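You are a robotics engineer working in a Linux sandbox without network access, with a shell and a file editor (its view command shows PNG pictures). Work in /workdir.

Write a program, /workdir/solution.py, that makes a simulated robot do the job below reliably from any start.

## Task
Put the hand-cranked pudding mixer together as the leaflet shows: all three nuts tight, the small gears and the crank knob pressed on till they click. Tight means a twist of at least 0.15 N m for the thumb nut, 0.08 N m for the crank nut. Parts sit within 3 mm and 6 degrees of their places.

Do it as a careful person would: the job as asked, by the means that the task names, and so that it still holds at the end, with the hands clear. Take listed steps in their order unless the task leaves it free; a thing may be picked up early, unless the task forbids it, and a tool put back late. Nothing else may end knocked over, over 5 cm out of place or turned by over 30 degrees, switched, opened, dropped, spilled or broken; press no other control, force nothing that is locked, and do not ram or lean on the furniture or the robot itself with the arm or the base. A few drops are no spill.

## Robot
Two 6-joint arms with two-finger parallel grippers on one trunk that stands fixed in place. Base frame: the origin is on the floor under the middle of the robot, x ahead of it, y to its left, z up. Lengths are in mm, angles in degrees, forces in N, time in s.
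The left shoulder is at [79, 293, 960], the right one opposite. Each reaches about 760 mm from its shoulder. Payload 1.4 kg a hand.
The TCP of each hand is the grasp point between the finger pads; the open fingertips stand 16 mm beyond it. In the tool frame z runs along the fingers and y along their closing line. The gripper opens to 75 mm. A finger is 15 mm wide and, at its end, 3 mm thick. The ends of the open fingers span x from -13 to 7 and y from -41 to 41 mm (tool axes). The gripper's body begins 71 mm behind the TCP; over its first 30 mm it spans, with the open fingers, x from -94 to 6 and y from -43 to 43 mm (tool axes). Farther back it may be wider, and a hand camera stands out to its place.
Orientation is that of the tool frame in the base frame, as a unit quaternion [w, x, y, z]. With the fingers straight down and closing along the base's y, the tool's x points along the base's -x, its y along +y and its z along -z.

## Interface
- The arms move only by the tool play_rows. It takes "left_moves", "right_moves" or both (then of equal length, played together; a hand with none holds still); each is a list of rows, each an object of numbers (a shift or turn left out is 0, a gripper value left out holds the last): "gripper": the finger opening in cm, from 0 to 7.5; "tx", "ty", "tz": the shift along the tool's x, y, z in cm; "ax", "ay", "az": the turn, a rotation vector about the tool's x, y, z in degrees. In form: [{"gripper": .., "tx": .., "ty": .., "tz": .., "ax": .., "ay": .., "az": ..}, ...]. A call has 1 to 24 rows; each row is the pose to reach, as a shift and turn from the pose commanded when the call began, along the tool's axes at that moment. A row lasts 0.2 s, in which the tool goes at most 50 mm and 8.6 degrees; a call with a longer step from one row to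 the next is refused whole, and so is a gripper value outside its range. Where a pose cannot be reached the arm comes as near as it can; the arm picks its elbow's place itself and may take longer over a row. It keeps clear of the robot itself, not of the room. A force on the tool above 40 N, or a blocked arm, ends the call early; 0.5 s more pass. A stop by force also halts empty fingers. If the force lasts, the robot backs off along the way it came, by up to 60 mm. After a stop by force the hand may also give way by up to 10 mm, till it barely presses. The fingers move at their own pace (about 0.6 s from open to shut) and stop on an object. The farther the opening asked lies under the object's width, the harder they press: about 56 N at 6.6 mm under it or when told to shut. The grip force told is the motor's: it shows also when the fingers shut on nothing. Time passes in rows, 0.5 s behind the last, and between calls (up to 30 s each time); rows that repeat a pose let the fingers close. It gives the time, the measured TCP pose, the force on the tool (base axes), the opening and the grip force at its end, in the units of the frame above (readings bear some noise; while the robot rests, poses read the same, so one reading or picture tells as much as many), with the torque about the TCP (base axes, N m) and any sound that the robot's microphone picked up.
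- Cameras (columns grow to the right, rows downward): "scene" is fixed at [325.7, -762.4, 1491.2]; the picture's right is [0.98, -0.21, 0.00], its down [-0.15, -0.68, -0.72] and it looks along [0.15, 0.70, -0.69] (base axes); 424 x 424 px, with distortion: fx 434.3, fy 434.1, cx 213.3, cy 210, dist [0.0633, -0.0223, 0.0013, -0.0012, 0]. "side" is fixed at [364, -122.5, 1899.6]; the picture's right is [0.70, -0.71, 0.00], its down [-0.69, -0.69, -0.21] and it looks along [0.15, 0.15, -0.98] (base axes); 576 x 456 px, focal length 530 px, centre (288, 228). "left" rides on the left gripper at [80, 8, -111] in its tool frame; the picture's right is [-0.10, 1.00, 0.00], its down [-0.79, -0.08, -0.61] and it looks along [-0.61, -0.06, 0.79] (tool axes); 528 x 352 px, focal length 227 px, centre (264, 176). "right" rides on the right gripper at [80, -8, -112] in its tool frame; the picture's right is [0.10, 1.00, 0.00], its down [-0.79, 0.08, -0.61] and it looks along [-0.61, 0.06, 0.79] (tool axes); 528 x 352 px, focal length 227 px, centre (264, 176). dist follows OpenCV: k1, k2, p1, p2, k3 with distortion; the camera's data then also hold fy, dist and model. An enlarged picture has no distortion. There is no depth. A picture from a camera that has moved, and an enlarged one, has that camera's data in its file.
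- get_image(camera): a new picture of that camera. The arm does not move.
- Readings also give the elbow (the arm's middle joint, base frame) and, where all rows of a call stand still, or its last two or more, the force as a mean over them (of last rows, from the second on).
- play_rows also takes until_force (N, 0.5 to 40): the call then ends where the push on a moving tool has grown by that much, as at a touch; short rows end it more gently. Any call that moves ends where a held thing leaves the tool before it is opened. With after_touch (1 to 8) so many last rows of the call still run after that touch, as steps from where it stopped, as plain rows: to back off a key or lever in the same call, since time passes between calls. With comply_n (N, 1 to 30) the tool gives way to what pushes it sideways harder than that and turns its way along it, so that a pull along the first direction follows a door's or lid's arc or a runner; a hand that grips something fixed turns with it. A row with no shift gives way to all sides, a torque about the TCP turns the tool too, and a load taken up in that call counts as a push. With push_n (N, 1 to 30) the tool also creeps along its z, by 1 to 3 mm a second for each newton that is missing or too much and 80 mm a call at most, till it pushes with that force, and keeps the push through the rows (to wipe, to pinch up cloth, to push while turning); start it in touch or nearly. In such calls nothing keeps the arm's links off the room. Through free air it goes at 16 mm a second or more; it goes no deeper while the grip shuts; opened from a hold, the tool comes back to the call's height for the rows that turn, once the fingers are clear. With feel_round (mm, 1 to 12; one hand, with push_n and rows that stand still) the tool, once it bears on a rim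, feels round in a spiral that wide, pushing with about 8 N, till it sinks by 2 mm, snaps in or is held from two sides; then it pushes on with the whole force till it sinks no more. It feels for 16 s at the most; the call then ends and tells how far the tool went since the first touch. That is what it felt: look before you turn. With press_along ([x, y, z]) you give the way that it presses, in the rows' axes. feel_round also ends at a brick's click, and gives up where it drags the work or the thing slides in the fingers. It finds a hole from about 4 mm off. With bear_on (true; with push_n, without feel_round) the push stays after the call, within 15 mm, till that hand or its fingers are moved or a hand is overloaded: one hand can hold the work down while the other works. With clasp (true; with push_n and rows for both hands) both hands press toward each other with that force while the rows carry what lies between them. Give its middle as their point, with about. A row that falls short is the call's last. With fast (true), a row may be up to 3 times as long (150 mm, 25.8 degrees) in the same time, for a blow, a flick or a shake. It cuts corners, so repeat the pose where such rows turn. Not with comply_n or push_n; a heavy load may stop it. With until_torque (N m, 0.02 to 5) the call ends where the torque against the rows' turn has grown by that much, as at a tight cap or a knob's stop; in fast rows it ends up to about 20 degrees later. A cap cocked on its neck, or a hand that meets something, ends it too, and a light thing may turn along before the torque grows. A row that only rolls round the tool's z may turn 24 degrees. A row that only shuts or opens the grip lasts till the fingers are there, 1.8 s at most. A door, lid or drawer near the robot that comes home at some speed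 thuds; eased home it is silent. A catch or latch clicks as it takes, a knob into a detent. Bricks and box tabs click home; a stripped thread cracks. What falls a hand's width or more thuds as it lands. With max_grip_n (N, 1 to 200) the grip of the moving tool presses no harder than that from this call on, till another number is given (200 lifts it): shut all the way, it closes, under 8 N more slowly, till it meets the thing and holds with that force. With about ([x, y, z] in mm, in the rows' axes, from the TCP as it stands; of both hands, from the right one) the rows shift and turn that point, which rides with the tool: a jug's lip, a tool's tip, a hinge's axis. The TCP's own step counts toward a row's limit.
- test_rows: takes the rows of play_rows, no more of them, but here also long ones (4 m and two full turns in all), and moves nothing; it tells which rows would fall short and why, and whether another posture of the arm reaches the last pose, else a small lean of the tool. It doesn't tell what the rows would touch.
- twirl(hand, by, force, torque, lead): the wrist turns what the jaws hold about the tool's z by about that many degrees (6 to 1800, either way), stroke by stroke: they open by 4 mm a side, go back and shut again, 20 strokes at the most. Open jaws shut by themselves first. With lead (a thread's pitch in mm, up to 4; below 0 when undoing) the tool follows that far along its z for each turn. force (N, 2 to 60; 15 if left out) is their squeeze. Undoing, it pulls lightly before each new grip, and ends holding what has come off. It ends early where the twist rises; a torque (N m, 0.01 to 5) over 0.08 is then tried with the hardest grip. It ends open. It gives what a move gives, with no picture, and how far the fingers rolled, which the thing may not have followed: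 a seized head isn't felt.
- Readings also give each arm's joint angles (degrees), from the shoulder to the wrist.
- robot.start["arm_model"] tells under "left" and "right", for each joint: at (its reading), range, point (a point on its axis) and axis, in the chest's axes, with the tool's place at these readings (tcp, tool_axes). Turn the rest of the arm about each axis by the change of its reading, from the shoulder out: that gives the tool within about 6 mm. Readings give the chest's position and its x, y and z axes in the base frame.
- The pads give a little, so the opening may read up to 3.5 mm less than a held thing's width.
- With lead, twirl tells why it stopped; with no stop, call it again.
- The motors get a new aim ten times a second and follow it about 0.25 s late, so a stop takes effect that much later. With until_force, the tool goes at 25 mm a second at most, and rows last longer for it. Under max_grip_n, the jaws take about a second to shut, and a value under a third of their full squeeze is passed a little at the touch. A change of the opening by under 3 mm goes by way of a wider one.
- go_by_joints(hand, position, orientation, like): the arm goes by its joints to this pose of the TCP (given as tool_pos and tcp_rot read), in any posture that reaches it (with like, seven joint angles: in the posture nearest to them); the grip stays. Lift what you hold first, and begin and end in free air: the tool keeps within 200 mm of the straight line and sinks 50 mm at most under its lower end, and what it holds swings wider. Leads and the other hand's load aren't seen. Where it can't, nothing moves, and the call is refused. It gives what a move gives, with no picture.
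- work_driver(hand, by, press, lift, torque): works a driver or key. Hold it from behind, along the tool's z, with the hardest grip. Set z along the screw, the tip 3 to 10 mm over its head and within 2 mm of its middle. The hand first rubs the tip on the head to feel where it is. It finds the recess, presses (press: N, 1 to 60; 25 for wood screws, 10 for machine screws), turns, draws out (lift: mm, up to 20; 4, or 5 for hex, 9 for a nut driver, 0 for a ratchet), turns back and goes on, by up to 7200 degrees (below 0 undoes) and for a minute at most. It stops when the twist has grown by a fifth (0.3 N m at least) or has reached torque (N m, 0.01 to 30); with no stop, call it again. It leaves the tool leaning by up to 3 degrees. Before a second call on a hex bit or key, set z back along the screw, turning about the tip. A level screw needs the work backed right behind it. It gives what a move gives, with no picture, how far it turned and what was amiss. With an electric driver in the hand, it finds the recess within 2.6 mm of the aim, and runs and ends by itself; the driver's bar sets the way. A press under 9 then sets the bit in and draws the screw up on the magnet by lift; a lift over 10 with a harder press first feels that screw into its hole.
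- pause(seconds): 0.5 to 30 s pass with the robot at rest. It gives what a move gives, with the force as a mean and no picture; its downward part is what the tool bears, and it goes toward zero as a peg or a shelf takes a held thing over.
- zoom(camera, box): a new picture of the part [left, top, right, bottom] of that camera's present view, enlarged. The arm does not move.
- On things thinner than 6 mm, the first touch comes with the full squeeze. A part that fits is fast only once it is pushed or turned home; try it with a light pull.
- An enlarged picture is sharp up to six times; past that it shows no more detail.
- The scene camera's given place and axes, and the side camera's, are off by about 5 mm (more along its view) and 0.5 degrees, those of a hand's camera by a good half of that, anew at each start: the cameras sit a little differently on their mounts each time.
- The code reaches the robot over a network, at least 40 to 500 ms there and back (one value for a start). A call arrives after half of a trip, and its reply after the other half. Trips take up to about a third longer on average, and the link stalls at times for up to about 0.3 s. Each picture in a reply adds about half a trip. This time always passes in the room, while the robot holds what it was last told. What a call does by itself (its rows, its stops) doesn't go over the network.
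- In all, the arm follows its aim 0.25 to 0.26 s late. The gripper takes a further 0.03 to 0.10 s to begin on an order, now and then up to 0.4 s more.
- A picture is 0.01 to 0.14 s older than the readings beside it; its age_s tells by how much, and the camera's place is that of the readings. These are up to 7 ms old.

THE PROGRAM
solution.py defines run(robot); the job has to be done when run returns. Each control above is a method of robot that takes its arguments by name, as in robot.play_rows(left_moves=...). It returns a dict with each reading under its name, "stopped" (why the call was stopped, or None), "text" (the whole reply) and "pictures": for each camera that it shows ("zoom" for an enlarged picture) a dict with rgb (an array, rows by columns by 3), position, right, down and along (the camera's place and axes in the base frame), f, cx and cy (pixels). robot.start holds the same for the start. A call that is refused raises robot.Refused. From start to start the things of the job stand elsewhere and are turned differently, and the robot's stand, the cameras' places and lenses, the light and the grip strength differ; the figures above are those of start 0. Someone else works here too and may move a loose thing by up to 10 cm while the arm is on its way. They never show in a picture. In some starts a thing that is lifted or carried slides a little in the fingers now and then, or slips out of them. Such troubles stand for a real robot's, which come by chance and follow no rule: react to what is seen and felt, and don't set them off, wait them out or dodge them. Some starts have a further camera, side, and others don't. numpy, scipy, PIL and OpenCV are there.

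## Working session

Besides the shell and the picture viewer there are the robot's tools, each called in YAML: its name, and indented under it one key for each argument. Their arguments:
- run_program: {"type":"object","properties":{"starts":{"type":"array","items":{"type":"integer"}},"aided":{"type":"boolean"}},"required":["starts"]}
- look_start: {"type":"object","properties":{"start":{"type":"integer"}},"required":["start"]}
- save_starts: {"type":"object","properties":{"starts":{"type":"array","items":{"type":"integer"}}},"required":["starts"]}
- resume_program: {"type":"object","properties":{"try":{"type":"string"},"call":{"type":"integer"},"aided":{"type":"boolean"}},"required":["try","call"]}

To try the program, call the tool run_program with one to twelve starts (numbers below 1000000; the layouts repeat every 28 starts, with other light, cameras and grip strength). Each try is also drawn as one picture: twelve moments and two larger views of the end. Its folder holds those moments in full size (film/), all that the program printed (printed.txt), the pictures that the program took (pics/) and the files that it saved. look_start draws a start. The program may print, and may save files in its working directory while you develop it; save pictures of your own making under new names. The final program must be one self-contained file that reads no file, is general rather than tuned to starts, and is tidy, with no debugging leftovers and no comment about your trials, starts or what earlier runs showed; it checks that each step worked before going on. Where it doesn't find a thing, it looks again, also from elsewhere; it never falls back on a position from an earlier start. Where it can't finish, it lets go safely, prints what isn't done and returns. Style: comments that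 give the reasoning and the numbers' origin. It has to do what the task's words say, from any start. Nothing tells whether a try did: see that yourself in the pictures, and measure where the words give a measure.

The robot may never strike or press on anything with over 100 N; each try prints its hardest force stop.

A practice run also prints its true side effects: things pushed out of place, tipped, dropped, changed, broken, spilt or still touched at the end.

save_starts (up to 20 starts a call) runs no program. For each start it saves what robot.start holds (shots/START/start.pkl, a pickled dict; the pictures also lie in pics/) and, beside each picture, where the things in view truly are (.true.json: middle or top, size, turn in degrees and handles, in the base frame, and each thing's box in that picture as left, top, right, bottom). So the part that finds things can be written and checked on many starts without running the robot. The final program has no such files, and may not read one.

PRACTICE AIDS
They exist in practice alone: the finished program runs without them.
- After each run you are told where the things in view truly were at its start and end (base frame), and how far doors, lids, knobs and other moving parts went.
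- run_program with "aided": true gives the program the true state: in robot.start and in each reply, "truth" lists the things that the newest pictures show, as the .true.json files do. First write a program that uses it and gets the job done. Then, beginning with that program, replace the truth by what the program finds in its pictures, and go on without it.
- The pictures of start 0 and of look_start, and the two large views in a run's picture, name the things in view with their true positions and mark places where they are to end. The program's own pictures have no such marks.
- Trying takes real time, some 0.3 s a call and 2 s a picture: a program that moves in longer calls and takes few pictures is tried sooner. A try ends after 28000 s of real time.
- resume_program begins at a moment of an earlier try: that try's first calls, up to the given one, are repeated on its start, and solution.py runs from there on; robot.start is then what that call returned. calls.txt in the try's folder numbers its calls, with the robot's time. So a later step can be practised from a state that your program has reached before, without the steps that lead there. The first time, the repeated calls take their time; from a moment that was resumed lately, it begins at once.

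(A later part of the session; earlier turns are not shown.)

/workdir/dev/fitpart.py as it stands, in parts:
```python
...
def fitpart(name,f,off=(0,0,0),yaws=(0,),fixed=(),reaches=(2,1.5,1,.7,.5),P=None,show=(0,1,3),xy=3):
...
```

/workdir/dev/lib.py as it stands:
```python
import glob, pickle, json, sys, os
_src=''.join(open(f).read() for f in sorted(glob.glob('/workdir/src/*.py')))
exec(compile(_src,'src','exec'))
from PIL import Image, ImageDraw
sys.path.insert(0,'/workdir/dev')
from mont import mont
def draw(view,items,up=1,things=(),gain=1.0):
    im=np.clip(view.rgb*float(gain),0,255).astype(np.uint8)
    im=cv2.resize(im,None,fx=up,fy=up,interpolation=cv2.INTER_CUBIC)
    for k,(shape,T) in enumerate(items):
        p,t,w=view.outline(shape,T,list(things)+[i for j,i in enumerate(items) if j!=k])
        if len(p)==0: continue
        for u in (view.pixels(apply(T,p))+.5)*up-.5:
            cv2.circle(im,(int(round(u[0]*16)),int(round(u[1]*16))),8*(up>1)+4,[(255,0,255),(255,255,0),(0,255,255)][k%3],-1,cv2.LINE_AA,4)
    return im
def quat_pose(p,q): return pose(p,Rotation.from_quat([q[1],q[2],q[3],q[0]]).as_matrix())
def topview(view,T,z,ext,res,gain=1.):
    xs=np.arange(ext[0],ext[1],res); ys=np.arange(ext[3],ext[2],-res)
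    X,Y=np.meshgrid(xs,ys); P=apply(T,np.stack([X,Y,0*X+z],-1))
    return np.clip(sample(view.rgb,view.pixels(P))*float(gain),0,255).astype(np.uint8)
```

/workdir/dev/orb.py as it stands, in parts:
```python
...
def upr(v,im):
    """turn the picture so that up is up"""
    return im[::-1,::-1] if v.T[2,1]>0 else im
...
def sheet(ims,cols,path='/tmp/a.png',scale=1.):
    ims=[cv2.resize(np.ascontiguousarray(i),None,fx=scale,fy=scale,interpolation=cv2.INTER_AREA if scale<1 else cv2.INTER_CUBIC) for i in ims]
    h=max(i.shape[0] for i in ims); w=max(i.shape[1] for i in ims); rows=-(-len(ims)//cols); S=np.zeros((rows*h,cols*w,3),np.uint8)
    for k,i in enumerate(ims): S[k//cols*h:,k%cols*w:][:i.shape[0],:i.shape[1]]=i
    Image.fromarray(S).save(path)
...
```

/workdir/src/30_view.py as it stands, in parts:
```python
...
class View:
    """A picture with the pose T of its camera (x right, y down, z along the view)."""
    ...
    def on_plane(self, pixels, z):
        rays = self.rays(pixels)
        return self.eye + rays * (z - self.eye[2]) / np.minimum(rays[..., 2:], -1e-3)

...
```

View /tmp/a.png

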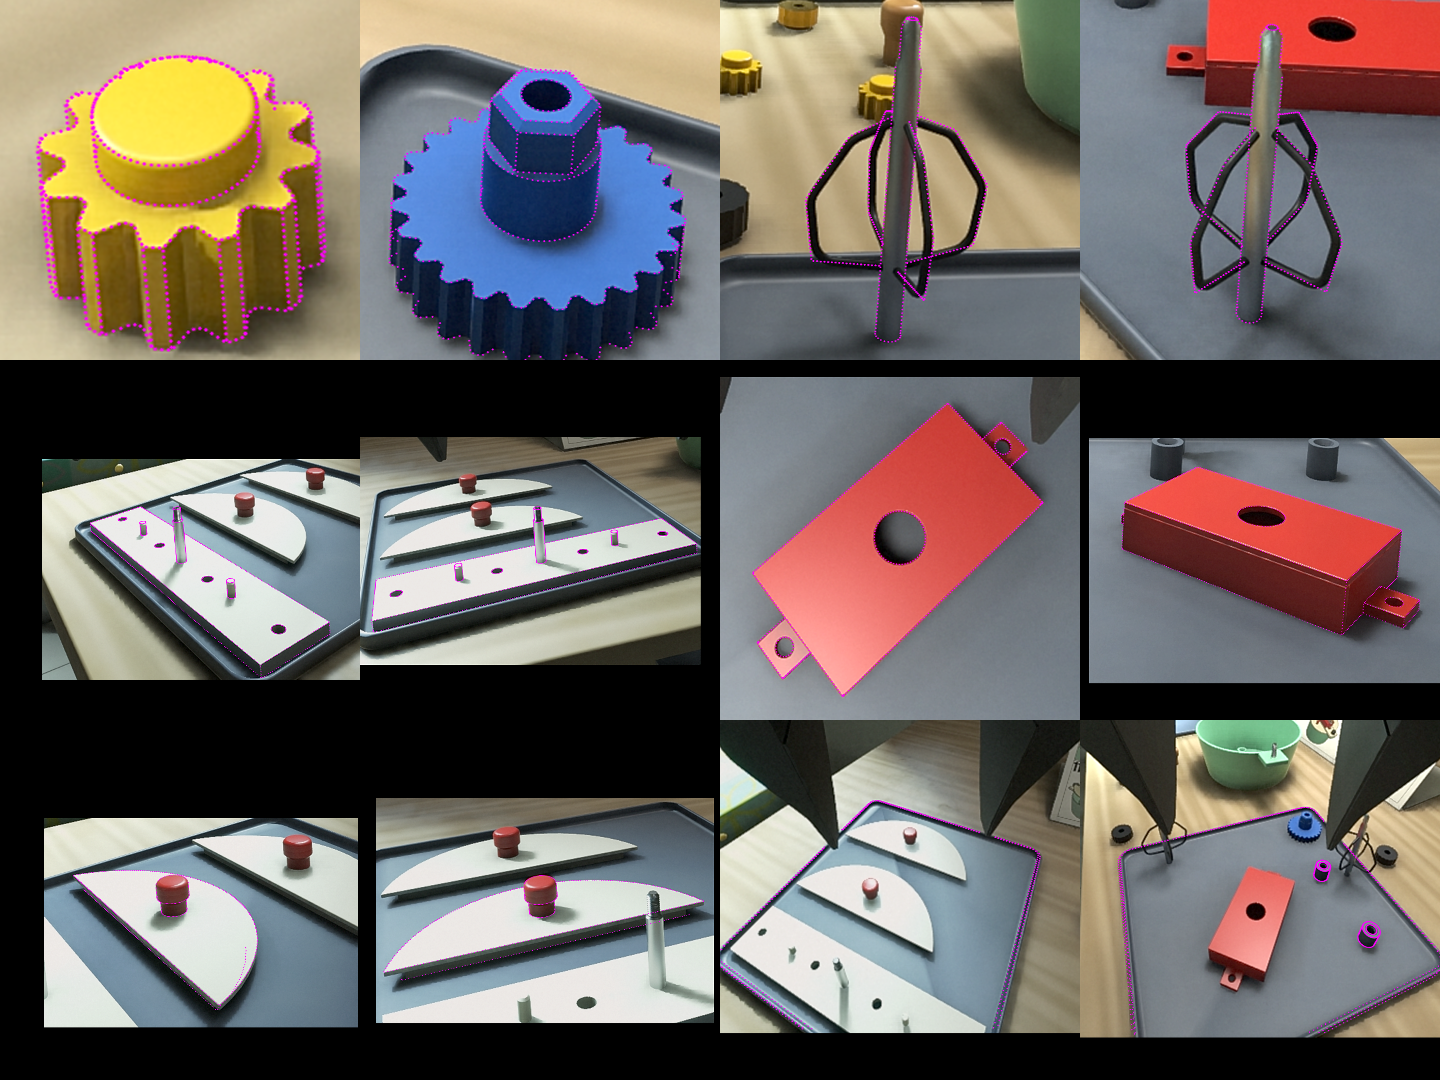

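```bash
cd /workdir; cat > /tmp/m.py <<'E'
exec(open('/workdir/dev/fitpart.py').read())
fitpart('wire beater',beater,yaws=(45,),fixed=['w','a0','a4'],P=dict(z1=87.3,z2=90.2,r2=3,z3=100.3,b0=23.5,a1=26,b1=28,a2=29.3,b2=47.5,a3=17,b3=66,b4=72,rf=4,w=1.35),reaches=(1,1,.7,.5))
fitpart('splash lid',lid,off=(0,-64,0),P=dict(R=98,y0=30.4,z0=5.2,z1=8.2,Ru=91.3,yu=33.6,ky=60,rs=7.8,zs=17.3,rk=9.8,rd=2.9),reaches=(1,.7,.5))
out=pickle.load(open('runs/010_start15/out.pkl','rb'))
S=[View(p) for h,p in out['survey']]; print(len(S))
sheet([upr(v,v.rgb) for v in S[0::3][::2]][:12],4,scale=.7)
E
python3 /tmp/m.py
```

```text
wire beater yaw 45 [ 2.54 -0.33 -1.9   0.07 -1.28 44.49]
wire beater yaw 45 [ 0.66 -1.1   1.48  0.1   0.06 45.05]
1 0.54; 1 0.676; 0.7 0.709; 0.5 0.711; 
r=3.99, z1=87.30(±3.0), r2=2.99, z2=90.20(±3.0), z3=101.49(±0.2), r3=1.48, H=104.30, b0=23.43, a1=25.12, b1=27.93, a2=28.20, b2=47.65, a3=16.24, b3=65.89, b4=70.86, rf=4.11
splash lid yaw 0 [-2.09 -0.45 -0.24  0.26  0.27  0.55]
1 0.778; 0.7 0.807; 0.5 0.819; 
R=98.33, y0=30.18, z0=5.78, z1=8.08, Ru=90.71(±0.7), yu=33.27, ky=59.84, rs=7.80, zs=17.21, rk=9.81, H=27.40(±0.2), rd=2.68(±0.3)
72
```

View /tmp/a.png

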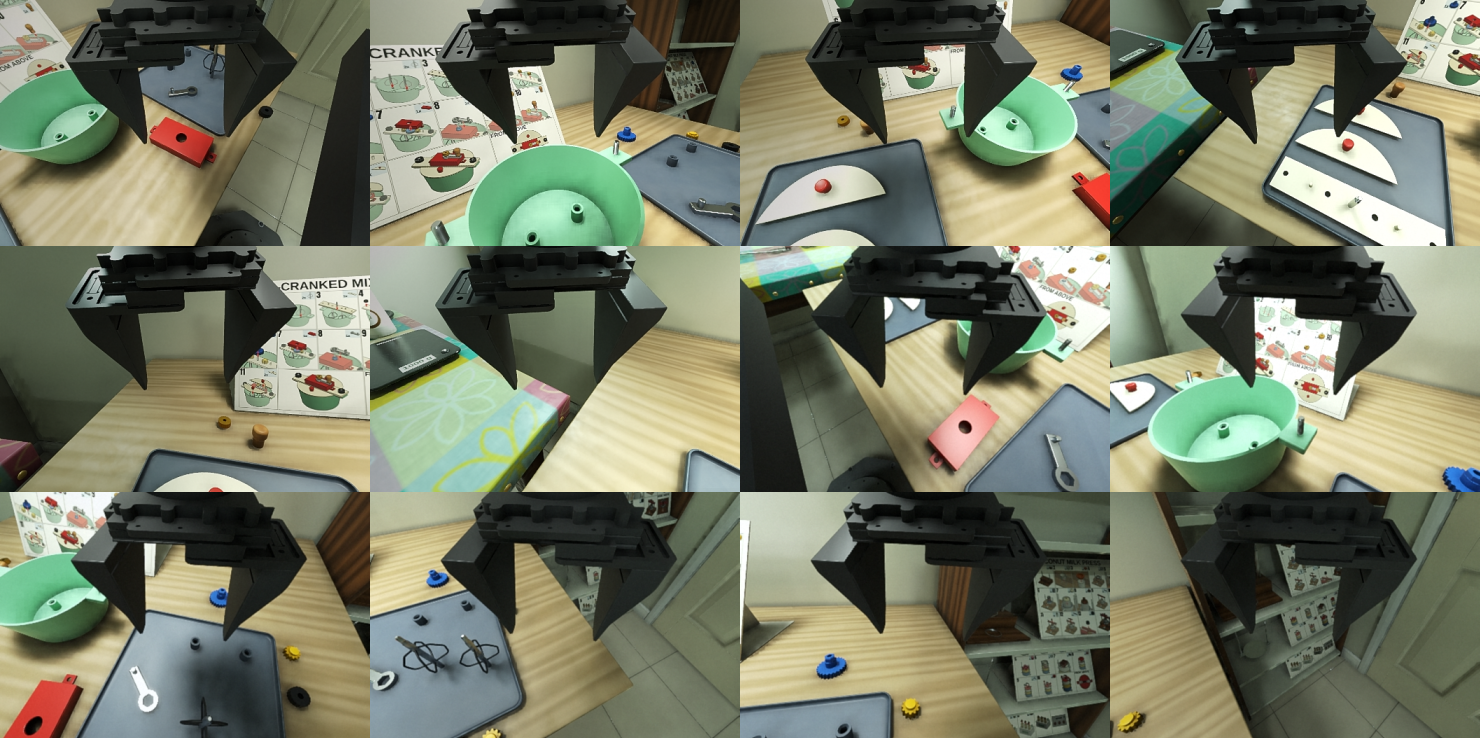

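```bash
cd /workdir; cat > /tmp/m.py <<'E'
exec(open('/workdir/dev/orb.py').read())
out=pickle.load(open('runs/010_start15/out.pkl','rb'))
S=[View(p) for h,p in out['survey']][0::3][::2]
for v,pts in((S[0],[(350,30),(305,245)]),(S[6],[(5,44),(50,244)])):
    px=np.array([528,352])-np.array(pts)/.7
    print(v.eye,[(z,v.on_plane(px,z)[:,0].round()) for z in(720,800,860,900)])
st=pickle.load(open('shots/0/start.pkl','rb')); v=View(st['pictures']['side'])
print([(z,v.on_plane(np.array([(168,395),(60,290)]),z)[:,:2].round().tolist()) for z in(720,800,860,900)])
E
python3 /tmp/m.py
```

```text
[ 258.45   77.31 1002.92] [(720, array([135., 121.])), (800, array([170., 160.])), (860, array([196., 189.])), (900, array([214., 209.]))]
[ 260.34  -77.34 1002.95] [(720, array([ 73., 105.])), (800, array([126., 149.])), (860, array([166., 182.])), (900, array([192., 204.]))]
[(720, [[108.0, -18.0], [90.0, 317.0]]), (800, [[125.0, -25.0], [108.0, 287.0]]), (860, [[138.0, -30.0], [122.0, 265.0]]), (900, [[147.0, -34.0], [131.0, 250.0]])]
```

```bash
cd /workdir; ls; wc -l src/*.py dev/*.py; cat src/10_math.py src/20_shape.py src/25_hand.py src/27_parts.py
```

```text
dev
pics
runs
shots
solution.py
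src
start0
   84 src/10_math.py
  143 src/20_shape.py
   51 src/25_hand.py
   32 src/27_parts.py
  229 src/30_view.py
   78 src/40_kin.py
  207 src/50_arm.py
  107 src/60_room.py
  121 src/70_sight.py
   14 dev/armfit.py
   78 dev/ba.py
   54 dev/base0.py
   34 dev/collect.py
   12 dev/finger0.py
   20 dev/fitpart.py
   20 dev/kin0.py
   20 dev/lib.py
   13 dev/mont.py
   29 dev/orb.py
   18 dev/shapes0.py
   61 dev/shapes1.py
   20 dev/tap.py
 1445 total
import copy
import functools
import math

import cv2
import numpy as np
from scipy.optimize import least_squares
from scipy.spatial import ConvexHull
from scipy.spatial.transform import Rotation

# ======================================================================================
# Poses: 4 x 4 matrices, mm and degrees
# ======================================================================================

UP = np.array([0.0, 0.0, 1.0])


def rot(vector):
    """Rotation matrix of a rotation vector in degrees."""
    return cv2.Rodrigues(np.radians(np.asarray(vector, float)))[0]


def rot_vector(R):
    return np.degrees(Rotation.from_matrix(R[:3, :3]).as_rotvec())


def pose(place=(0, 0, 0), R=None):
    T = np.eye(4)
    T[:3, 3] = place
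    if R is not None:
        T[:3, :3] = R
    return T


def upright(place, yaw=0.0):
    return pose(place, rot([0, 0, yaw]))


def inv(T):
    return pose(-T[:3, :3].T @ T[:3, 3], T[:3, :3].T)


def apply(T, points):
    return np.asarray(points, float) @ T[:3, :3].T + T[:3, 3]


def shifted(T, shift):
    return pose(T[:3, 3] + shift, T[:3, :3])


def nudged(T, step):
    """T shifted by step[:3] and turned about its own origin by step[3:] (outer axes)."""
    return pose(T[:3, 3] + step[:3], rot(step[3:]) @ T[:3, :3])


def gap(A, B):
    """The step for which nudged(B, step) is A."""
    return np.r_[A[:3, 3] - B[:3, 3], rot_vector(A[:3, :3] @ B[:3, :3].T)]


def yaw_of(T):
    return math.degrees(math.atan2(T[1, 0], T[0, 0]))


def lean_of(T):
    return math.degrees(math.acos(np.clip(T[2, 2], -1, 1)))


def wrap(angle, period=360.0):
    return (angle + period / 2) % period - period / 2


def heading(angle):
    return np.array([math.cos(math.radians(angle)), math.sin(math.radians(angle)), 0.0])


def norm(vector):
    return float(np.linalg.norm(vector))


def unit(vectors):
    return vectors / (np.linalg.norm(vectors, axis=-1, keepdims=True) + 1e-12)


# ======================================================================================
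# Shapes: the edges that a thing shows, and the convex solids with which it hides edges
# ======================================================================================

def ring(radius, count=24, at=(0, 0), start=0.0):
    angles = np.radians(start) + np.arange(count) * 2 * math.pi / count
    return np.c_[np.cos(angles), np.sin(angles)] * radius + at


def cog(count, *corners):
    """Outline with `count` teeth, each made of corners (radius, degrees from the tooth's middle)."""
    return np.array([radius * heading(k * 360 / count + angle)[:2] for k in range(count) for radius, angle in corners])


def box(x0, x1, y0, y1):
    return np.array([[x0, y0], [x1, y0], [x1, y1], [x0, y1]], float)


def at_height(outline, z):
    return np.c_[outline, np.full(len(outline), z)]


class Shape:
    """Origin: the middle of the foot; z up. `pitch` is the spacing of the edge samples."""

    SKIN = 0.25     # solids are shrunk by this, so that they don't hide their own edges

    def __init__(self, pitch=1.0):
        self.pitch = pitch
        self.points, self.tangents, self.weights = np.zeros((0, 3)), np.zeros((0, 3)), np.zeros(0)
        self.rods = []          # round bodies: their outline depends on the view
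        self.shoulders = []     # rounded top edges: likewise
        self.solids = []        # (planes, middle, radius)
        self.hulls = []         # the corners of each solid
        self.corners = np.zeros((0, 3))

    def _add(self, points, tangents, weight):
        self.points = np.r_[self.points, points]
        self.tangents = np.r_[self.tangents, np.broadcast_to(unit(tangents), points.shape)]
        self.weights = np.r_[self.weights, np.full(len(points), weight)]

    def _steps(self, length, least=1, pitch=None):
        count = max(least, round(length / (pitch or self.pitch)))
        return (np.arange(count)[:, None] + 0.5) / count

    def line(self, a, b, weight=1.0):
        a, b = np.array(a, float), np.array(b, float)
        self._add(a + self._steps(norm(b - a)) * (b - a), b - a, weight)

    def loop(self, outline, z, weight=1.0):
        corners = at_height(outline, z)
        for a, b in zip(corners, np.roll(corners, -1, 0)):
            self.line(a, b, weight)

    def circle(self, radius, z, at=(0, 0), weight=1.0, arc=(0, 360)):
        span = math.radians(arc[1] - arc[0])
        angles = math.radians(arc[0]) + span * self._steps(span * radius, 16)[:, 0]
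        c, s = np.cos(angles), np.sin(angles)
        self._add(at_height(np.c_[c, s] * radius + at, z), np.c_[-s, c, 0 * c], weight)

    def solid(self, corners):
        planes = np.unique(ConvexHull(corners).equations.round(5), axis=0)
        planes[:, 3] += self.SKIN
        middle = (corners.min(0) + corners.max(0)) / 2
        self.solids.append((planes, middle, np.linalg.norm(corners - middle, axis=1).max()))
        self.hulls.append(corners)
        self.corners = np.r_[self.corners, corners]

    def prism(self, outline, z0, z1, top=1.0, foot=0.5, side=0.5, filled=True):
        """An outline drawn upward; the numbers weigh its edges (0 leaves them out)."""
        for z, weight in ((z1, top), (z0, foot)):
            if weight:
                self.loop(outline, z, weight)
        for corner in outline if side else ():
            self.line([*corner, z0], [*corner, z1], side)
        if filled:
            self.solid(np.r_[at_height(outline, z0), at_height(outline, z1)])

    def cone(self, r0, z0, r1, z1, at=(0, 0), top=1.0, foot=0.5, side=1.0, filled=True):
        for radius, z, weight in ((r1, z1, top), (r0, z0, foot)):
            if weight:
                self.circle(radius, z, at, weight)
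        if side:
            self.rod([*at, z0], r0, [*at, z1], r1, side)
        if filled:
            count = 32 if r0 > 10 else 16
            self.solid(np.r_[at_height(ring(r0, count, at), z0), at_height(ring(r1, count, at), z1)])

    def rod(self, a, ra, b, rb, weight=1.0):
        self.rods.append((np.array(a, float), ra, np.array(b, float), rb, weight))

    def shoulder(self, radius, z, rounding, at=(0, 0)):
        """The rounded edge of an upright round body with its top at z."""
        self.shoulders.append((np.array([*at, z - rounding]), radius - rounding, rounding))
        self.cone(radius, z - rounding, radius - 0.6 * rounding, z, at, top=0, foot=0, side=0)

    def edges(self, eye):
        """Points, tangents and weights of all edges as seen from `eye` (own frame)."""
        points, tangents, weights = [self.points], [self.tangents], [self.weights]
        for a, ra, b, rb, weight in self.rods:
            length = norm(b - a)
            axis = (b - a) / length
            along = (eye - a) @ axis
            toward = eye - a - along * axis
            cosine = (ra + (rb - ra) * along / length) / (norm(toward) + 1e-9)
            if abs(cosine) > 0.95:      # seen end-on, it has no straight outline
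                continue
            toward = unit(toward)
            steps = self._steps(length, 3)
            for sine in np.array([1, -1]) * math.sqrt(1 - cosine ** 2):
                out = cosine * toward + sine * np.cross(axis, toward)
                p, q = a + ra * out, b + rb * out
                points.append(p + steps * (q - p))
                tangents.append(np.tile(unit(q - p), (len(steps), 1)))
                weights.append(np.full(len(steps), weight))
        for middle, radius, rounding in self.shoulders:
            sight = unit(middle - eye)
            angles = math.atan2(sight[1], sight[0]) + (self._steps(3 * (radius + rounding), 8) - 0.5) * math.pi
            out = np.c_[np.cos(angles), np.sin(angles), 0 * angles]
            normals = unit(abs(sight[2]) * out + (out @ sight)[:, None] * UP)      # at right angles to the sight
            points.append(middle + radius * out + rounding * normals)
            tangents.append(np.cross(normals, sight))
            weights.append(np.ones(len(out)))
        return np.concatenate(points), unit(np.concatenate(tangents)), np.concatenate(weights)

    def hides(self, eye, points, grow=0.0):
        """Which of the points lie behind or in the solids, seen from `eye` (own frame)."""
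        hidden = np.zeros(len(points), bool)
        rays = points - eye
        lengths = np.linalg.norm(rays, axis=1)
        for planes, middle, radius in self.solids:
            nearest = np.clip(rays @ (middle - eye) / lengths ** 2, 0, 1)
            miss = np.linalg.norm(rays * nearest[:, None] - (middle - eye), axis=1)
            near = np.flatnonzero(~hidden & (miss < radius + 2 * grow))
            if len(near):
                rate = rays[near] @ planes[:, :3].T + 1e-9
                cross = (grow - planes[:, 3] - planes[:, :3] @ eye) / rate
                enter = np.where(rate < 0, cross, 0).max(1)
                leave = np.where(rate > 0, cross, 1).min(1)
                hidden[near] = np.maximum(enter, 0) < np.minimum(leave, 1)
        return hidden


def finger_shape(opening, edges=True):
    """Both fingers and the gripper's body in the tool frame, as measured in the hand cameras."""
    shape = Shape()
    # (z, thickness) of a finger's outer edge on the camera's side; (z, x) of its far edge.
    outer = ((14.5, 2.97), (8, 4.11), (0, 5.49), (-8, 6.86), (-13, 7.93), (-30, 14.92), (-47, 21.91))
    far = ((14, -3.7), (8, -10.8), (2, -17.7), (-4, -22.7), (-10, -27.7), (-18, -34.2), (-26, -40.5),
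           (-34, -47.6))
    for side in (-1, 1):
        def at(x, out, z):
            return [x, side * (opening / 2 + out), z]

        if edges:
            front = [at(5.8 + 0.0106 * (16 - z), thick, z) for z, thick in outer]
            back = [at(x, 0.045 * (16 - z) - 0.39, z) for z, x in far]
            for chain in (front, back) if opening > 35 else (front,):
                for a, b in zip(chain, chain[1:]):
                    shape.line(a, b)
            shape.line(at(5.3, 0.6, 16), at(5.3, 1.8, 16), 6)
        else:
            cuts = [[at(x, out, z) for x, out in ((6.3, -0.3), (6.3, thick), (end, inner), (end, inner + 3))]
                    for z, thick, end, inner in ((16.3, 2.8, -3, -0.3), (0, 5.6, -20, 0), (-12, 7.7, -30, 0.5),
                                                 (-50, 23.5, -62, 2), (-70, 24, -90, 2))]
            for a, b in zip(cuts, cuts[1:]):
                shape.solid(np.array(a + b))
    if not edges:
        shape.prism(box(-94, 2, -45, 45), -180, -66, top=0, foot=0, side=0)
    return shape


def lattice(low, high, pitch):
    """Points on the faces of a box."""
    axes = [np.linspace(a, b, max(2, math.ceil((b - a) / pitch) + 1)) for a, b in zip(low, high)]
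    points = np.stack(np.meshgrid(*axes), -1).reshape(-1, 3)
    return points[((points == low) | (points == high)).any(1)]


@functools.lru_cache(None)
def hand_points(opening, side):
    """Points all over a hand (tool frame), to be kept clear of things."""
    parts = []
    for z in np.r_[16:-30:-3.5, -30:-75:-8]:
        far = np.interp(-z, [-16, -2, 18, 34, 55, 70], [-3, -18, -34, -48, -75, -92])
        thick = np.interp(-z, [-16, 13, 47, 70], [2.8, 8, 22, 24])
        for x in np.linspace(far, 6.3, math.ceil((6.3 - far) / (4 if z > -30 else 9)) + 1):
            parts += [[[x, way * (opening / 2 + out), z] for out in (0, thick / 2, thick) for way in (-1, 1)]]
    parts += [lattice([-94, -48, -101], [6, 48, -71], 10), lattice([-100, -32, -200], [-12, 32, -101], 14),
              lattice([-12, -5, -128], [80, 5, -117], 8) + [0, 4 * side, 0],      # the camera's stalk
              lattice([-12, -12, -24], [12, 12, 0], 6) @ rot([0, -37.6, 0]).T + [80, 8 * side, -112]]
    return np.concatenate(parts)


# ======================================================================================
# The parts, measured in close pictures (mm). Each stands on z = 0; x is its long axis.
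# ======================================================================================

TABLE = 720.0       # height of the table's top; the calibration ties each arm to it
STUD, SOCKET = 111.0, 36.0      # distances of the studs and the beaters from the bowl's middle


def bowl_shape():
    shape = Shape(2.5)
    shape.cone(77.9, 6.4, 95.5, 90, filled=False)
    shape.circle(91.8, 90)
    shape.circle(74.3, 7.2)
    rings = [at_height(ring(radius, 32), z) for radius, z in ((77.9, 6.4), (95.5, 90), (75.8, 7.2), (92.8, 90))]
    for k in range(32):
        shape.solid(np.concatenate([points[[k - 1, k]] for points in rings]))
    shape.prism(ring(76, 32), 0, 7.2, top=0, foot=0, side=0)
    shape.pitch = 1.2
    for way in (-1, 1):
        socket, stud = (way * SOCKET, 0), (way * STUD, 0)
        shape.cone(8.9, 7.2, 8.9, 27.1, socket, foot=0.3)
        shape.circle(5.6, 27.1, socket)
        shape.prism(box(way * 93.6, way * 125.7, -18.8, 18.8), 82.1, 89.3, top=0, foot=0, side=0)
        for z in (82.1, 89.3):
            shape.line([way * 125.7, -17, z], [way * 125.7, 17, z], 0.5)
            for y in (-18.8, 18.8):
                shape.line([way * 95.6, y, z], [way * 123.7, y, z], 0.5)
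        shape.cone(3.8, 89.3, 3.8, 111, stud, top=0, foot=0)
        shape.circle(2.9, 112, stud, 0.5)
    return shape
```

```bash
cd /workdir; cat src/30_view.py src/40_kin.py
```

```text
# ======================================================================================
# Pictures, and fitting shapes to their edges
# ======================================================================================

def sample(image, pixels):
    grid = np.asarray(pixels, np.float32).reshape(len(pixels), -1, 2)
    values = cv2.remap(image, grid, None, cv2.INTER_LINEAR, borderMode=cv2.BORDER_REPLICATE)
    return values.reshape(np.shape(pixels)[:-1] + image.shape[2:])


class View:
    """A picture with the pose T of its camera (x right, y down, z along the view)."""

    def __init__(self, picture, T=None, cover=()):
        self.rgb = np.asarray(picture["rgb"])
        self.size = np.array(self.rgb.shape[1::-1])
        self.f = float(picture["f"])
        self.centre = np.array([picture["cx"], picture["cy"]]) - 0.5     # pixel middles
        if picture.get("dist") is not None:
            lens = np.array([[self.f, 0, self.centre[0]], [0, self.f, self.centre[1]], [0, 0, 1]])
            self.rgb = cv2.undistort(self.rgb, lens, np.array(picture["dist"], float))
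        self.told = camera_pose(picture)
        self.T = self.told if T is None else T
        self.cover = list(cover)        # (shape, pose in the camera's frame): the own hand
        self._blurred = {}

    @property
    def eye(self):
        return self.T[:3, 3]

    def moved(self, T):
        """The same picture, taken as from another pose, with nothing known to hide it."""
        view = copy.copy(self)
        view.T, view.cover = T, []
        return view

    def frame(self, points, margin):
        """A box to enlarge that holds the points; six times is the most that gains detail."""
        pixels = self.pixels(points)
        low, high = pixels.min(0), pixels.max(0)
        share = ((high - low + 2 * margin * self.scale(np.mean(points, 0))) / self.size).max()
        size = np.round(self.size * np.clip(share, 1 / 6, 1))
        corner = np.clip(np.round((low + high - size) / 2), 0, self.size - size)
        return np.r_[corner, corner + size].astype(int).tolist()

    def local(self, points):
        return (points - self.eye) @ self.T[:3, :3]

    def pixels(self, points):
        local = self.local(np.asarray(points, float))
        return self.f * local[..., :2] / np.maximum(local[..., 2:], 1.0) + self.centre

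    def rays(self, pixels):
        flat = (np.asarray(pixels, float) - self.centre) / self.f
        return np.concatenate([flat, np.ones_like(flat[..., :1])], -1) @ self.T[:3, :3].T

    def on_plane(self, pixels, z):
        rays = self.rays(pixels)
        return self.eye + rays * (z - self.eye[2]) / np.minimum(rays[..., 2:], -1e-3)

    def scale(self, point):
        """Pixels to the mm at that point."""
        return self.f / max(self.local(np.asarray(point, float))[2], 40.0)

    def shows(self, points, things=(), margin=3):
        """Which points are in the picture and not behind the hand or the (shape, pose) things."""
        pixels = self.pixels(points)
        shown = ((pixels > margin) & (pixels < self.size - 1 - margin)).all(1)
        shown &= self.local(points)[:, 2] > 20
        blockers = [(shape, self.T @ T, 1.2) for shape, T in self.cover]
        for shape, T, grow in blockers + [(shape, T, 0.0) for shape, T in things]:
            back = inv(T)
            shown[shown] = ~shape.hides(apply(back, self.eye), apply(back, points[shown]), grow)
        return shown

    def blurred(self, sigma):
        if sigma not in self._blurred:
            self._blurred[sigma] = cv2.GaussianBlur(self.rgb.astype(np.float32), (0, 0), sigma)
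        return self._blurred[sigma]

    def grain(self, sigma):
        """Edge strength times (cos, sin) of twice the edge's angle, spread by `sigma` pixels.

        Clutter averages out to nothing in such a map, while an outline adds up."""
        if ("grain", sigma) not in self._blurred:
            image = self.blurred(0.8)
            gx, gy = (cv2.Sobel(image, cv2.CV_32F, *d, scale=0.25) for d in ((1, 0), (0, 1)))
            level = (image.mean(2) + 25) ** 2
            parts = np.dstack([(gx * gx - gy * gy).sum(2), 2 * (gx * gy).sum(2)]) / level[..., None]
            parts /= np.linalg.norm(parts, axis=2, keepdims=True) + 0.15 ** 2
            self._blurred["grain", sigma] = cv2.GaussianBlur(parts, (0, 0), sigma) * math.hypot(1, sigma / 1.4)
        return self._blurred["grain", sigma]

    def agreement(self, edges, poses, blur, most=160):
        """For each pose: how well the picture's grain follows the edges (own frame), within `blur` mm."""
        if len(edges[0]) < 8 or not len(poses):
            return np.zeros(len(poses))
        some = np.linspace(0, len(edges[0]) - 1, min(most, len(edges[0]))).astype(int)
        points, tangents, weights = (part[some].astype(np.float32) for part in edges)
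        local = (inv(self.T) @ poses).astype(np.float32)
        x, y, z = (local[:, k, :3] @ points.T + local[:, k, 3:] for k in range(3))
        dx, dy, dz = (local[:, k, :3] @ tangents.T for k in range(3))
        z = np.maximum(z, 20)
        x, y = x / z, y / z
        dx, dy = dx - x * dz, dy - y * dz
        u, v = (np.float32(self.f) * part + np.float32(mid) for part, mid in zip((x, y), self.centre))
        image = self.grain(max(1, round(blur * self.f / float(np.median(z[:, 0])))))
        grain = np.concatenate([cv2.remap(image, u[k:k + 30000], v[k:k + 30000], cv2.INTER_LINEAR)
                                for k in range(0, len(u), 30000)])      # remap's limit is 32767 rows
        match = (grain[..., 0] * (dy * dy - dx * dx) - grain[..., 1] * 2 * dx * dy) / (dx * dx + dy * dy + 1e-9)
        return np.minimum(match, 1) @ weights / weights.sum()

    def outline(self, shape, T, things=()):
        """The shape's visible edge samples (own frame): points, tangents, weights."""
        points, tangents, weights = shape.edges(apply(inv(T), self.eye))
        shown = self.shows(apply(T, points), [(shape, T), *things])
        return points[shown], tangents[shown], weights[shown]

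    def across(self, points, tangents):
        """Pixels of edge points, and unit vectors across the edge there."""
        pixels = self.pixels(points)
        along = unit(self.pixels(points + 0.1 * tangents) - pixels)
        return pixels, np.stack([-along[..., 1], along[..., 0]], -1)

    def steps_near(self, pixels, normals, reach, keep=4):
        """The strongest colour steps within `reach` pixels across each edge sample.

        Returns their offsets in pixels and their strengths (0 to 1). Strength is contrast
        relative to the brightness there, so that shade and sunlight count alike."""
        stride = max(1, round(reach / 14))
        offsets = np.arange(-math.ceil(reach / stride) - 2, math.ceil(reach / stride) + 3) * stride
        line = pixels[:, None] + offsets[:, None] * normals[:, None]
        along = np.stack([normals[:, 1], -normals[:, 0]], 1)[:, None] * 1.5 * stride
        image = self.blurred(0.7 * stride)
        before, middle, after = (sample(image, line + k * along) for k in (-1, 0, 1))
        profile = (before + middle + after) / 3
        slope = np.linalg.norm(profile[:, 2:] - profile[:, :-2], axis=2)
        askew = np.linalg.norm(after - before, axis=2)[:, 1:-1] / 1.5
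        contrast = np.maximum(slope - askew, 0) / (profile[:, 1:-1].mean(2) + 25)
        left, peak, right = slope[:, :-2], slope[:, 1:-1], slope[:, 2:]
        strength = contrast[:, 1:-1] ** 2 / (contrast[:, 1:-1] ** 2 + 0.12 ** 2)
        strength *= (peak >= left) & (peak > right)
        place = offsets[2:-2] + stride * (right - left) / (2 * np.maximum(2 * peak - left - right, 1e-3))
        best = np.argsort(-strength, 1)[:, :keep]
        return np.take_along_axis(place, best, 1), np.take_along_axis(strength, best, 1)


def camera_pose(picture):
    axes = np.c_[picture["right"], picture["down"], picture["along"]]
    return pose(picture["position"], Rotation.from_matrix(axes).as_matrix())


class Fit:
    """A fitted pose T, the share `score` of its visible edges that the pictures bear out,
    their length `seen` in mm, and the information matrix `info` (mm, degrees) of T."""

    def __init__(self, T, score=0.0, seen=0.0, info=None):
        self.T, self.score, self.seen = T, score, seen
        self.info = np.zeros((6, 6)) if info is None else info


def edge_terms(view, shape, T, things, reach):
    """For the visible samples: how each moves across its edge per step of T (pixels), the
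    picture's steps near it, their strengths, the sample's weight, and pixels to the mm."""
    points, tangents, weights = view.outline(shape, T, things)
    if len(points) < 4:
        return None
    points = apply(T, points)
    pixels, normals = view.across(points, tangents @ T[:3, :3].T)
    local = view.local(points)
    scale = view.f / local[:, 2]
    sway = np.c_[normals, -(normals * local[:, :2]).sum(1) / local[:, 2]] * scale[:, None]
    sway = sway @ view.T[:3, :3].T
    rows = np.c_[sway, np.radians(np.cross(points - T[:3, 3], sway))]
    offsets, strengths = view.steps_near(pixels, normals, max(3.0, reach * np.median(scale)))
    return rows, offsets, strengths, weights, scale


def fit(views, shape, T, spread, things=(), reach=2.0, anchor=None):
    """Draw the shape from pose T onto the edges in the views.

    `spread` holds six standard deviations (or their covariance) round `anchor` (T if left
    out); `reach` is how far in mm the edges may lie from where T puts them."""
    spread = np.asarray(spread, float)
    prior = np.linalg.inv(spread) if spread.ndim == 2 else np.diag(spread ** -2.0)
    anchor = T if anchor is None else anchor
    reaches = [reach]
    while reaches[-1] > 0.7:
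        reaches.append(reaches[-1] / 2.2)
    for reach in reaches + reaches[-1:]:
        terms = [t for t in (edge_terms(v, shape, T, things, reach) for v in views) if t]
        if not terms:
            return Fit(T)
        rows, offsets, strengths, weights, scale = map(np.concatenate, zip(*terms))
        step, pull = np.zeros(6), gap(anchor, T)
        for width in (0.6, 0.5, 0.4, 0.3, 0.3, 0.3):
            # Each sample is shared among its steps by their nearness; 0.15 stands for "none".
            sigma = np.maximum(width * reach * scale, 0.7)
            miss = offsets - (rows @ step)[:, None]
            like = strengths * np.exp(-0.5 * (miss / sigma[:, None]) ** 2)
            share = like / (like.sum(1, keepdims=True) + 0.15) * (weights / sigma ** 2)[:, None]
            info = rows.T @ (rows * share.sum(1)[:, None])
            step = np.linalg.solve(info + prior, rows.T @ (share * offsets).sum(1) + prior @ pull)
        T = nudged(T, step)
    miss = (offsets - (rows @ step)[:, None]) / np.maximum(0.3 * scale, 0.9)[:, None]
    borne = (strengths * np.exp(-0.5 * miss ** 2)).max(1)
    return Fit(T, float(borne @ weights / weights.sum()), weights.sum() * shape.pitch, info)


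def poses_at(xs, ys, zs, yaws):
    """Upright poses on a grid."""
    x, y, z, yaw = (part.ravel() for part in np.meshgrid(xs, ys, zs, np.radians(yaws)))
    poses = np.tile(np.eye(4), (len(x), 1, 1))
    poses[:, :3, 3] = np.c_[x, y, z]
    poses[:, 0, 0], poses[:, 1, 0] = np.cos(yaw), np.sin(yaw)
    poses[:, 1, 1], poses[:, 0, 1] = np.cos(yaw), -np.sin(yaw)
    return poses


def peaks(poses, scores, count, apart):
    """The best poses that lie at least `apart` mm from each other, with their scores."""
    found, scores = [], scores.copy()
    while len(found) < count and len(scores) and scores.max() > 0:
        best = scores.argmax()
        found.append((poses[best], scores[best]))
        scores[np.linalg.norm(poses[:, :3, 3] - poses[best, :3, 3], axis=1) < apart] = 0
    return found


# ======================================================================================
# The arm's geometry
# ======================================================================================

DOWN = np.diag([-1.0, 1.0, -1.0])


def facing(yaw, tilt=0.0):
    """Tool axes: fingers down, camera behind them as seen along `yaw`, tipped forward by `tilt`."""
    return rot([0, 0, yaw]) @ rot([0, -tilt, 0]) @ DOWN


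class Linkage:
    """Kinematics of one arm. Joints: base yaw, three pitches, wrist yaw and roll, with the
    signs of the right arm; the lengths are those of robot.start["arm_model"]."""

    UPPER, FORE, BEND = 264.0, math.hypot(245, 60), math.degrees(math.atan2(60, 245))
    HUB, WRIST, HAND, ASIDE = 20.0, 74.0, 166.3, 44.0
    # The joints' ranges; the elbow is kept from quite straight, where it could not be steered.
    LOW, HIGH = np.array([-148, -88, 19, -88, 2, -118.0]), np.array([148, 118, 175, 88, 178, 118.0])
    # The kg of each link that each joint bears: guesses, since the calibration scales the sag.
    BORNE = np.triu(np.tile([1.4, 1.0, 0.45, 0.4, 0.7], (6, 1)), -1)

    def __init__(self, base):
        self.base = np.array(base, float)

    def chain(self, q):
        """The tool's pose, and a point on each joint's axis with that axis."""
        out, side = heading(q[0]), heading(q[0] + 90)

        def pitched(angle):
            return math.sin(math.radians(angle)) * out + math.cos(math.radians(angle)) * UP

        shoulder = self.base + self.HUB * out
        elbow = shoulder + self.UPPER * pitched(q[1])
        wrist = elbow + self.FORE * pitched(q[1] + q[2] - self.BEND)
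        neck, across = pitched(q[1:4].sum()), pitched(q[1:4].sum() + 90)
        z = math.sin(math.radians(q[4])) * neck - math.cos(math.radians(q[4])) * side
        x = math.cos(math.radians(q[5])) * across + math.sin(math.radians(q[5])) * np.cross(z, across)
        knuckle = wrist + self.WRIST * neck
        T = pose(knuckle + self.HAND * z + self.ASIDE * x, np.c_[x, np.cross(z, x), z])
        return T, np.array([self.base, shoulder, elbow, wrist, knuckle, knuckle]), \
            np.array([UP, side, side, side, -across, z])

    def allows(self, q, spare):
        return bool((q > self.LOW + spare).all() and (q < self.HIGH - spare).all())

    def joints(self, T, nearest=False):
        """Joint angles for a tool pose; beyond the stretched arm None, or the nearest."""
        x, z = T[:3, 0], T[:3, 2]
        knuckle = T[:3, 3] - self.HAND * z - self.ASIDE * x - self.base
        yaw = math.degrees(math.atan2(knuckle[1], knuckle[0]))
        out, side = heading(yaw), heading(yaw + 90)
        neck = unit(z - (z @ side) * side)
        pitch = math.degrees(math.atan2(neck @ out, neck[2])) % 360
        across = np.cross(side, neck)
        wrist = knuckle - self.WRIST * neck - self.HUB * out
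        cosine = (wrist @ wrist - self.UPPER ** 2 - self.FORE ** 2) / (2 * self.UPPER * self.FORE)
        if abs(cosine) > 1 and not nearest:
            return None
        cosine = np.clip(cosine, -1, 1)
        bend = math.acos(cosine)
        shoulder = math.degrees(math.atan2(wrist @ out, wrist[2])
                                - math.atan2(self.FORE * math.sin(bend), self.UPPER + self.FORE * cosine))
        elbow = math.degrees(bend) + self.BEND
        return np.array([yaw, shoulder, elbow, pitch - shoulder - elbow,
                         math.degrees(math.acos(np.clip(-z @ side, -1, 1))),
                         math.degrees(math.atan2(x @ np.cross(z, across), x @ across))])

    def weight(self, q):
        """Gravity's torque on each joint in N m."""
        T, points, axes = self.chain(q)
        places = [(points[1] + points[2]) / 2, (points[2] + points[3]) / 2, points[4],
                  points[5] + 35 * axes[5], apply(T, [-self.ASIDE, 0, -95])]
        moments = self.BORNE @ places - self.BORNE.sum(1)[:, None] * points
        return 0.00981 * (moments[:, 0] * axes[:, 1] - moments[:, 1] * axes[:, 0])
```

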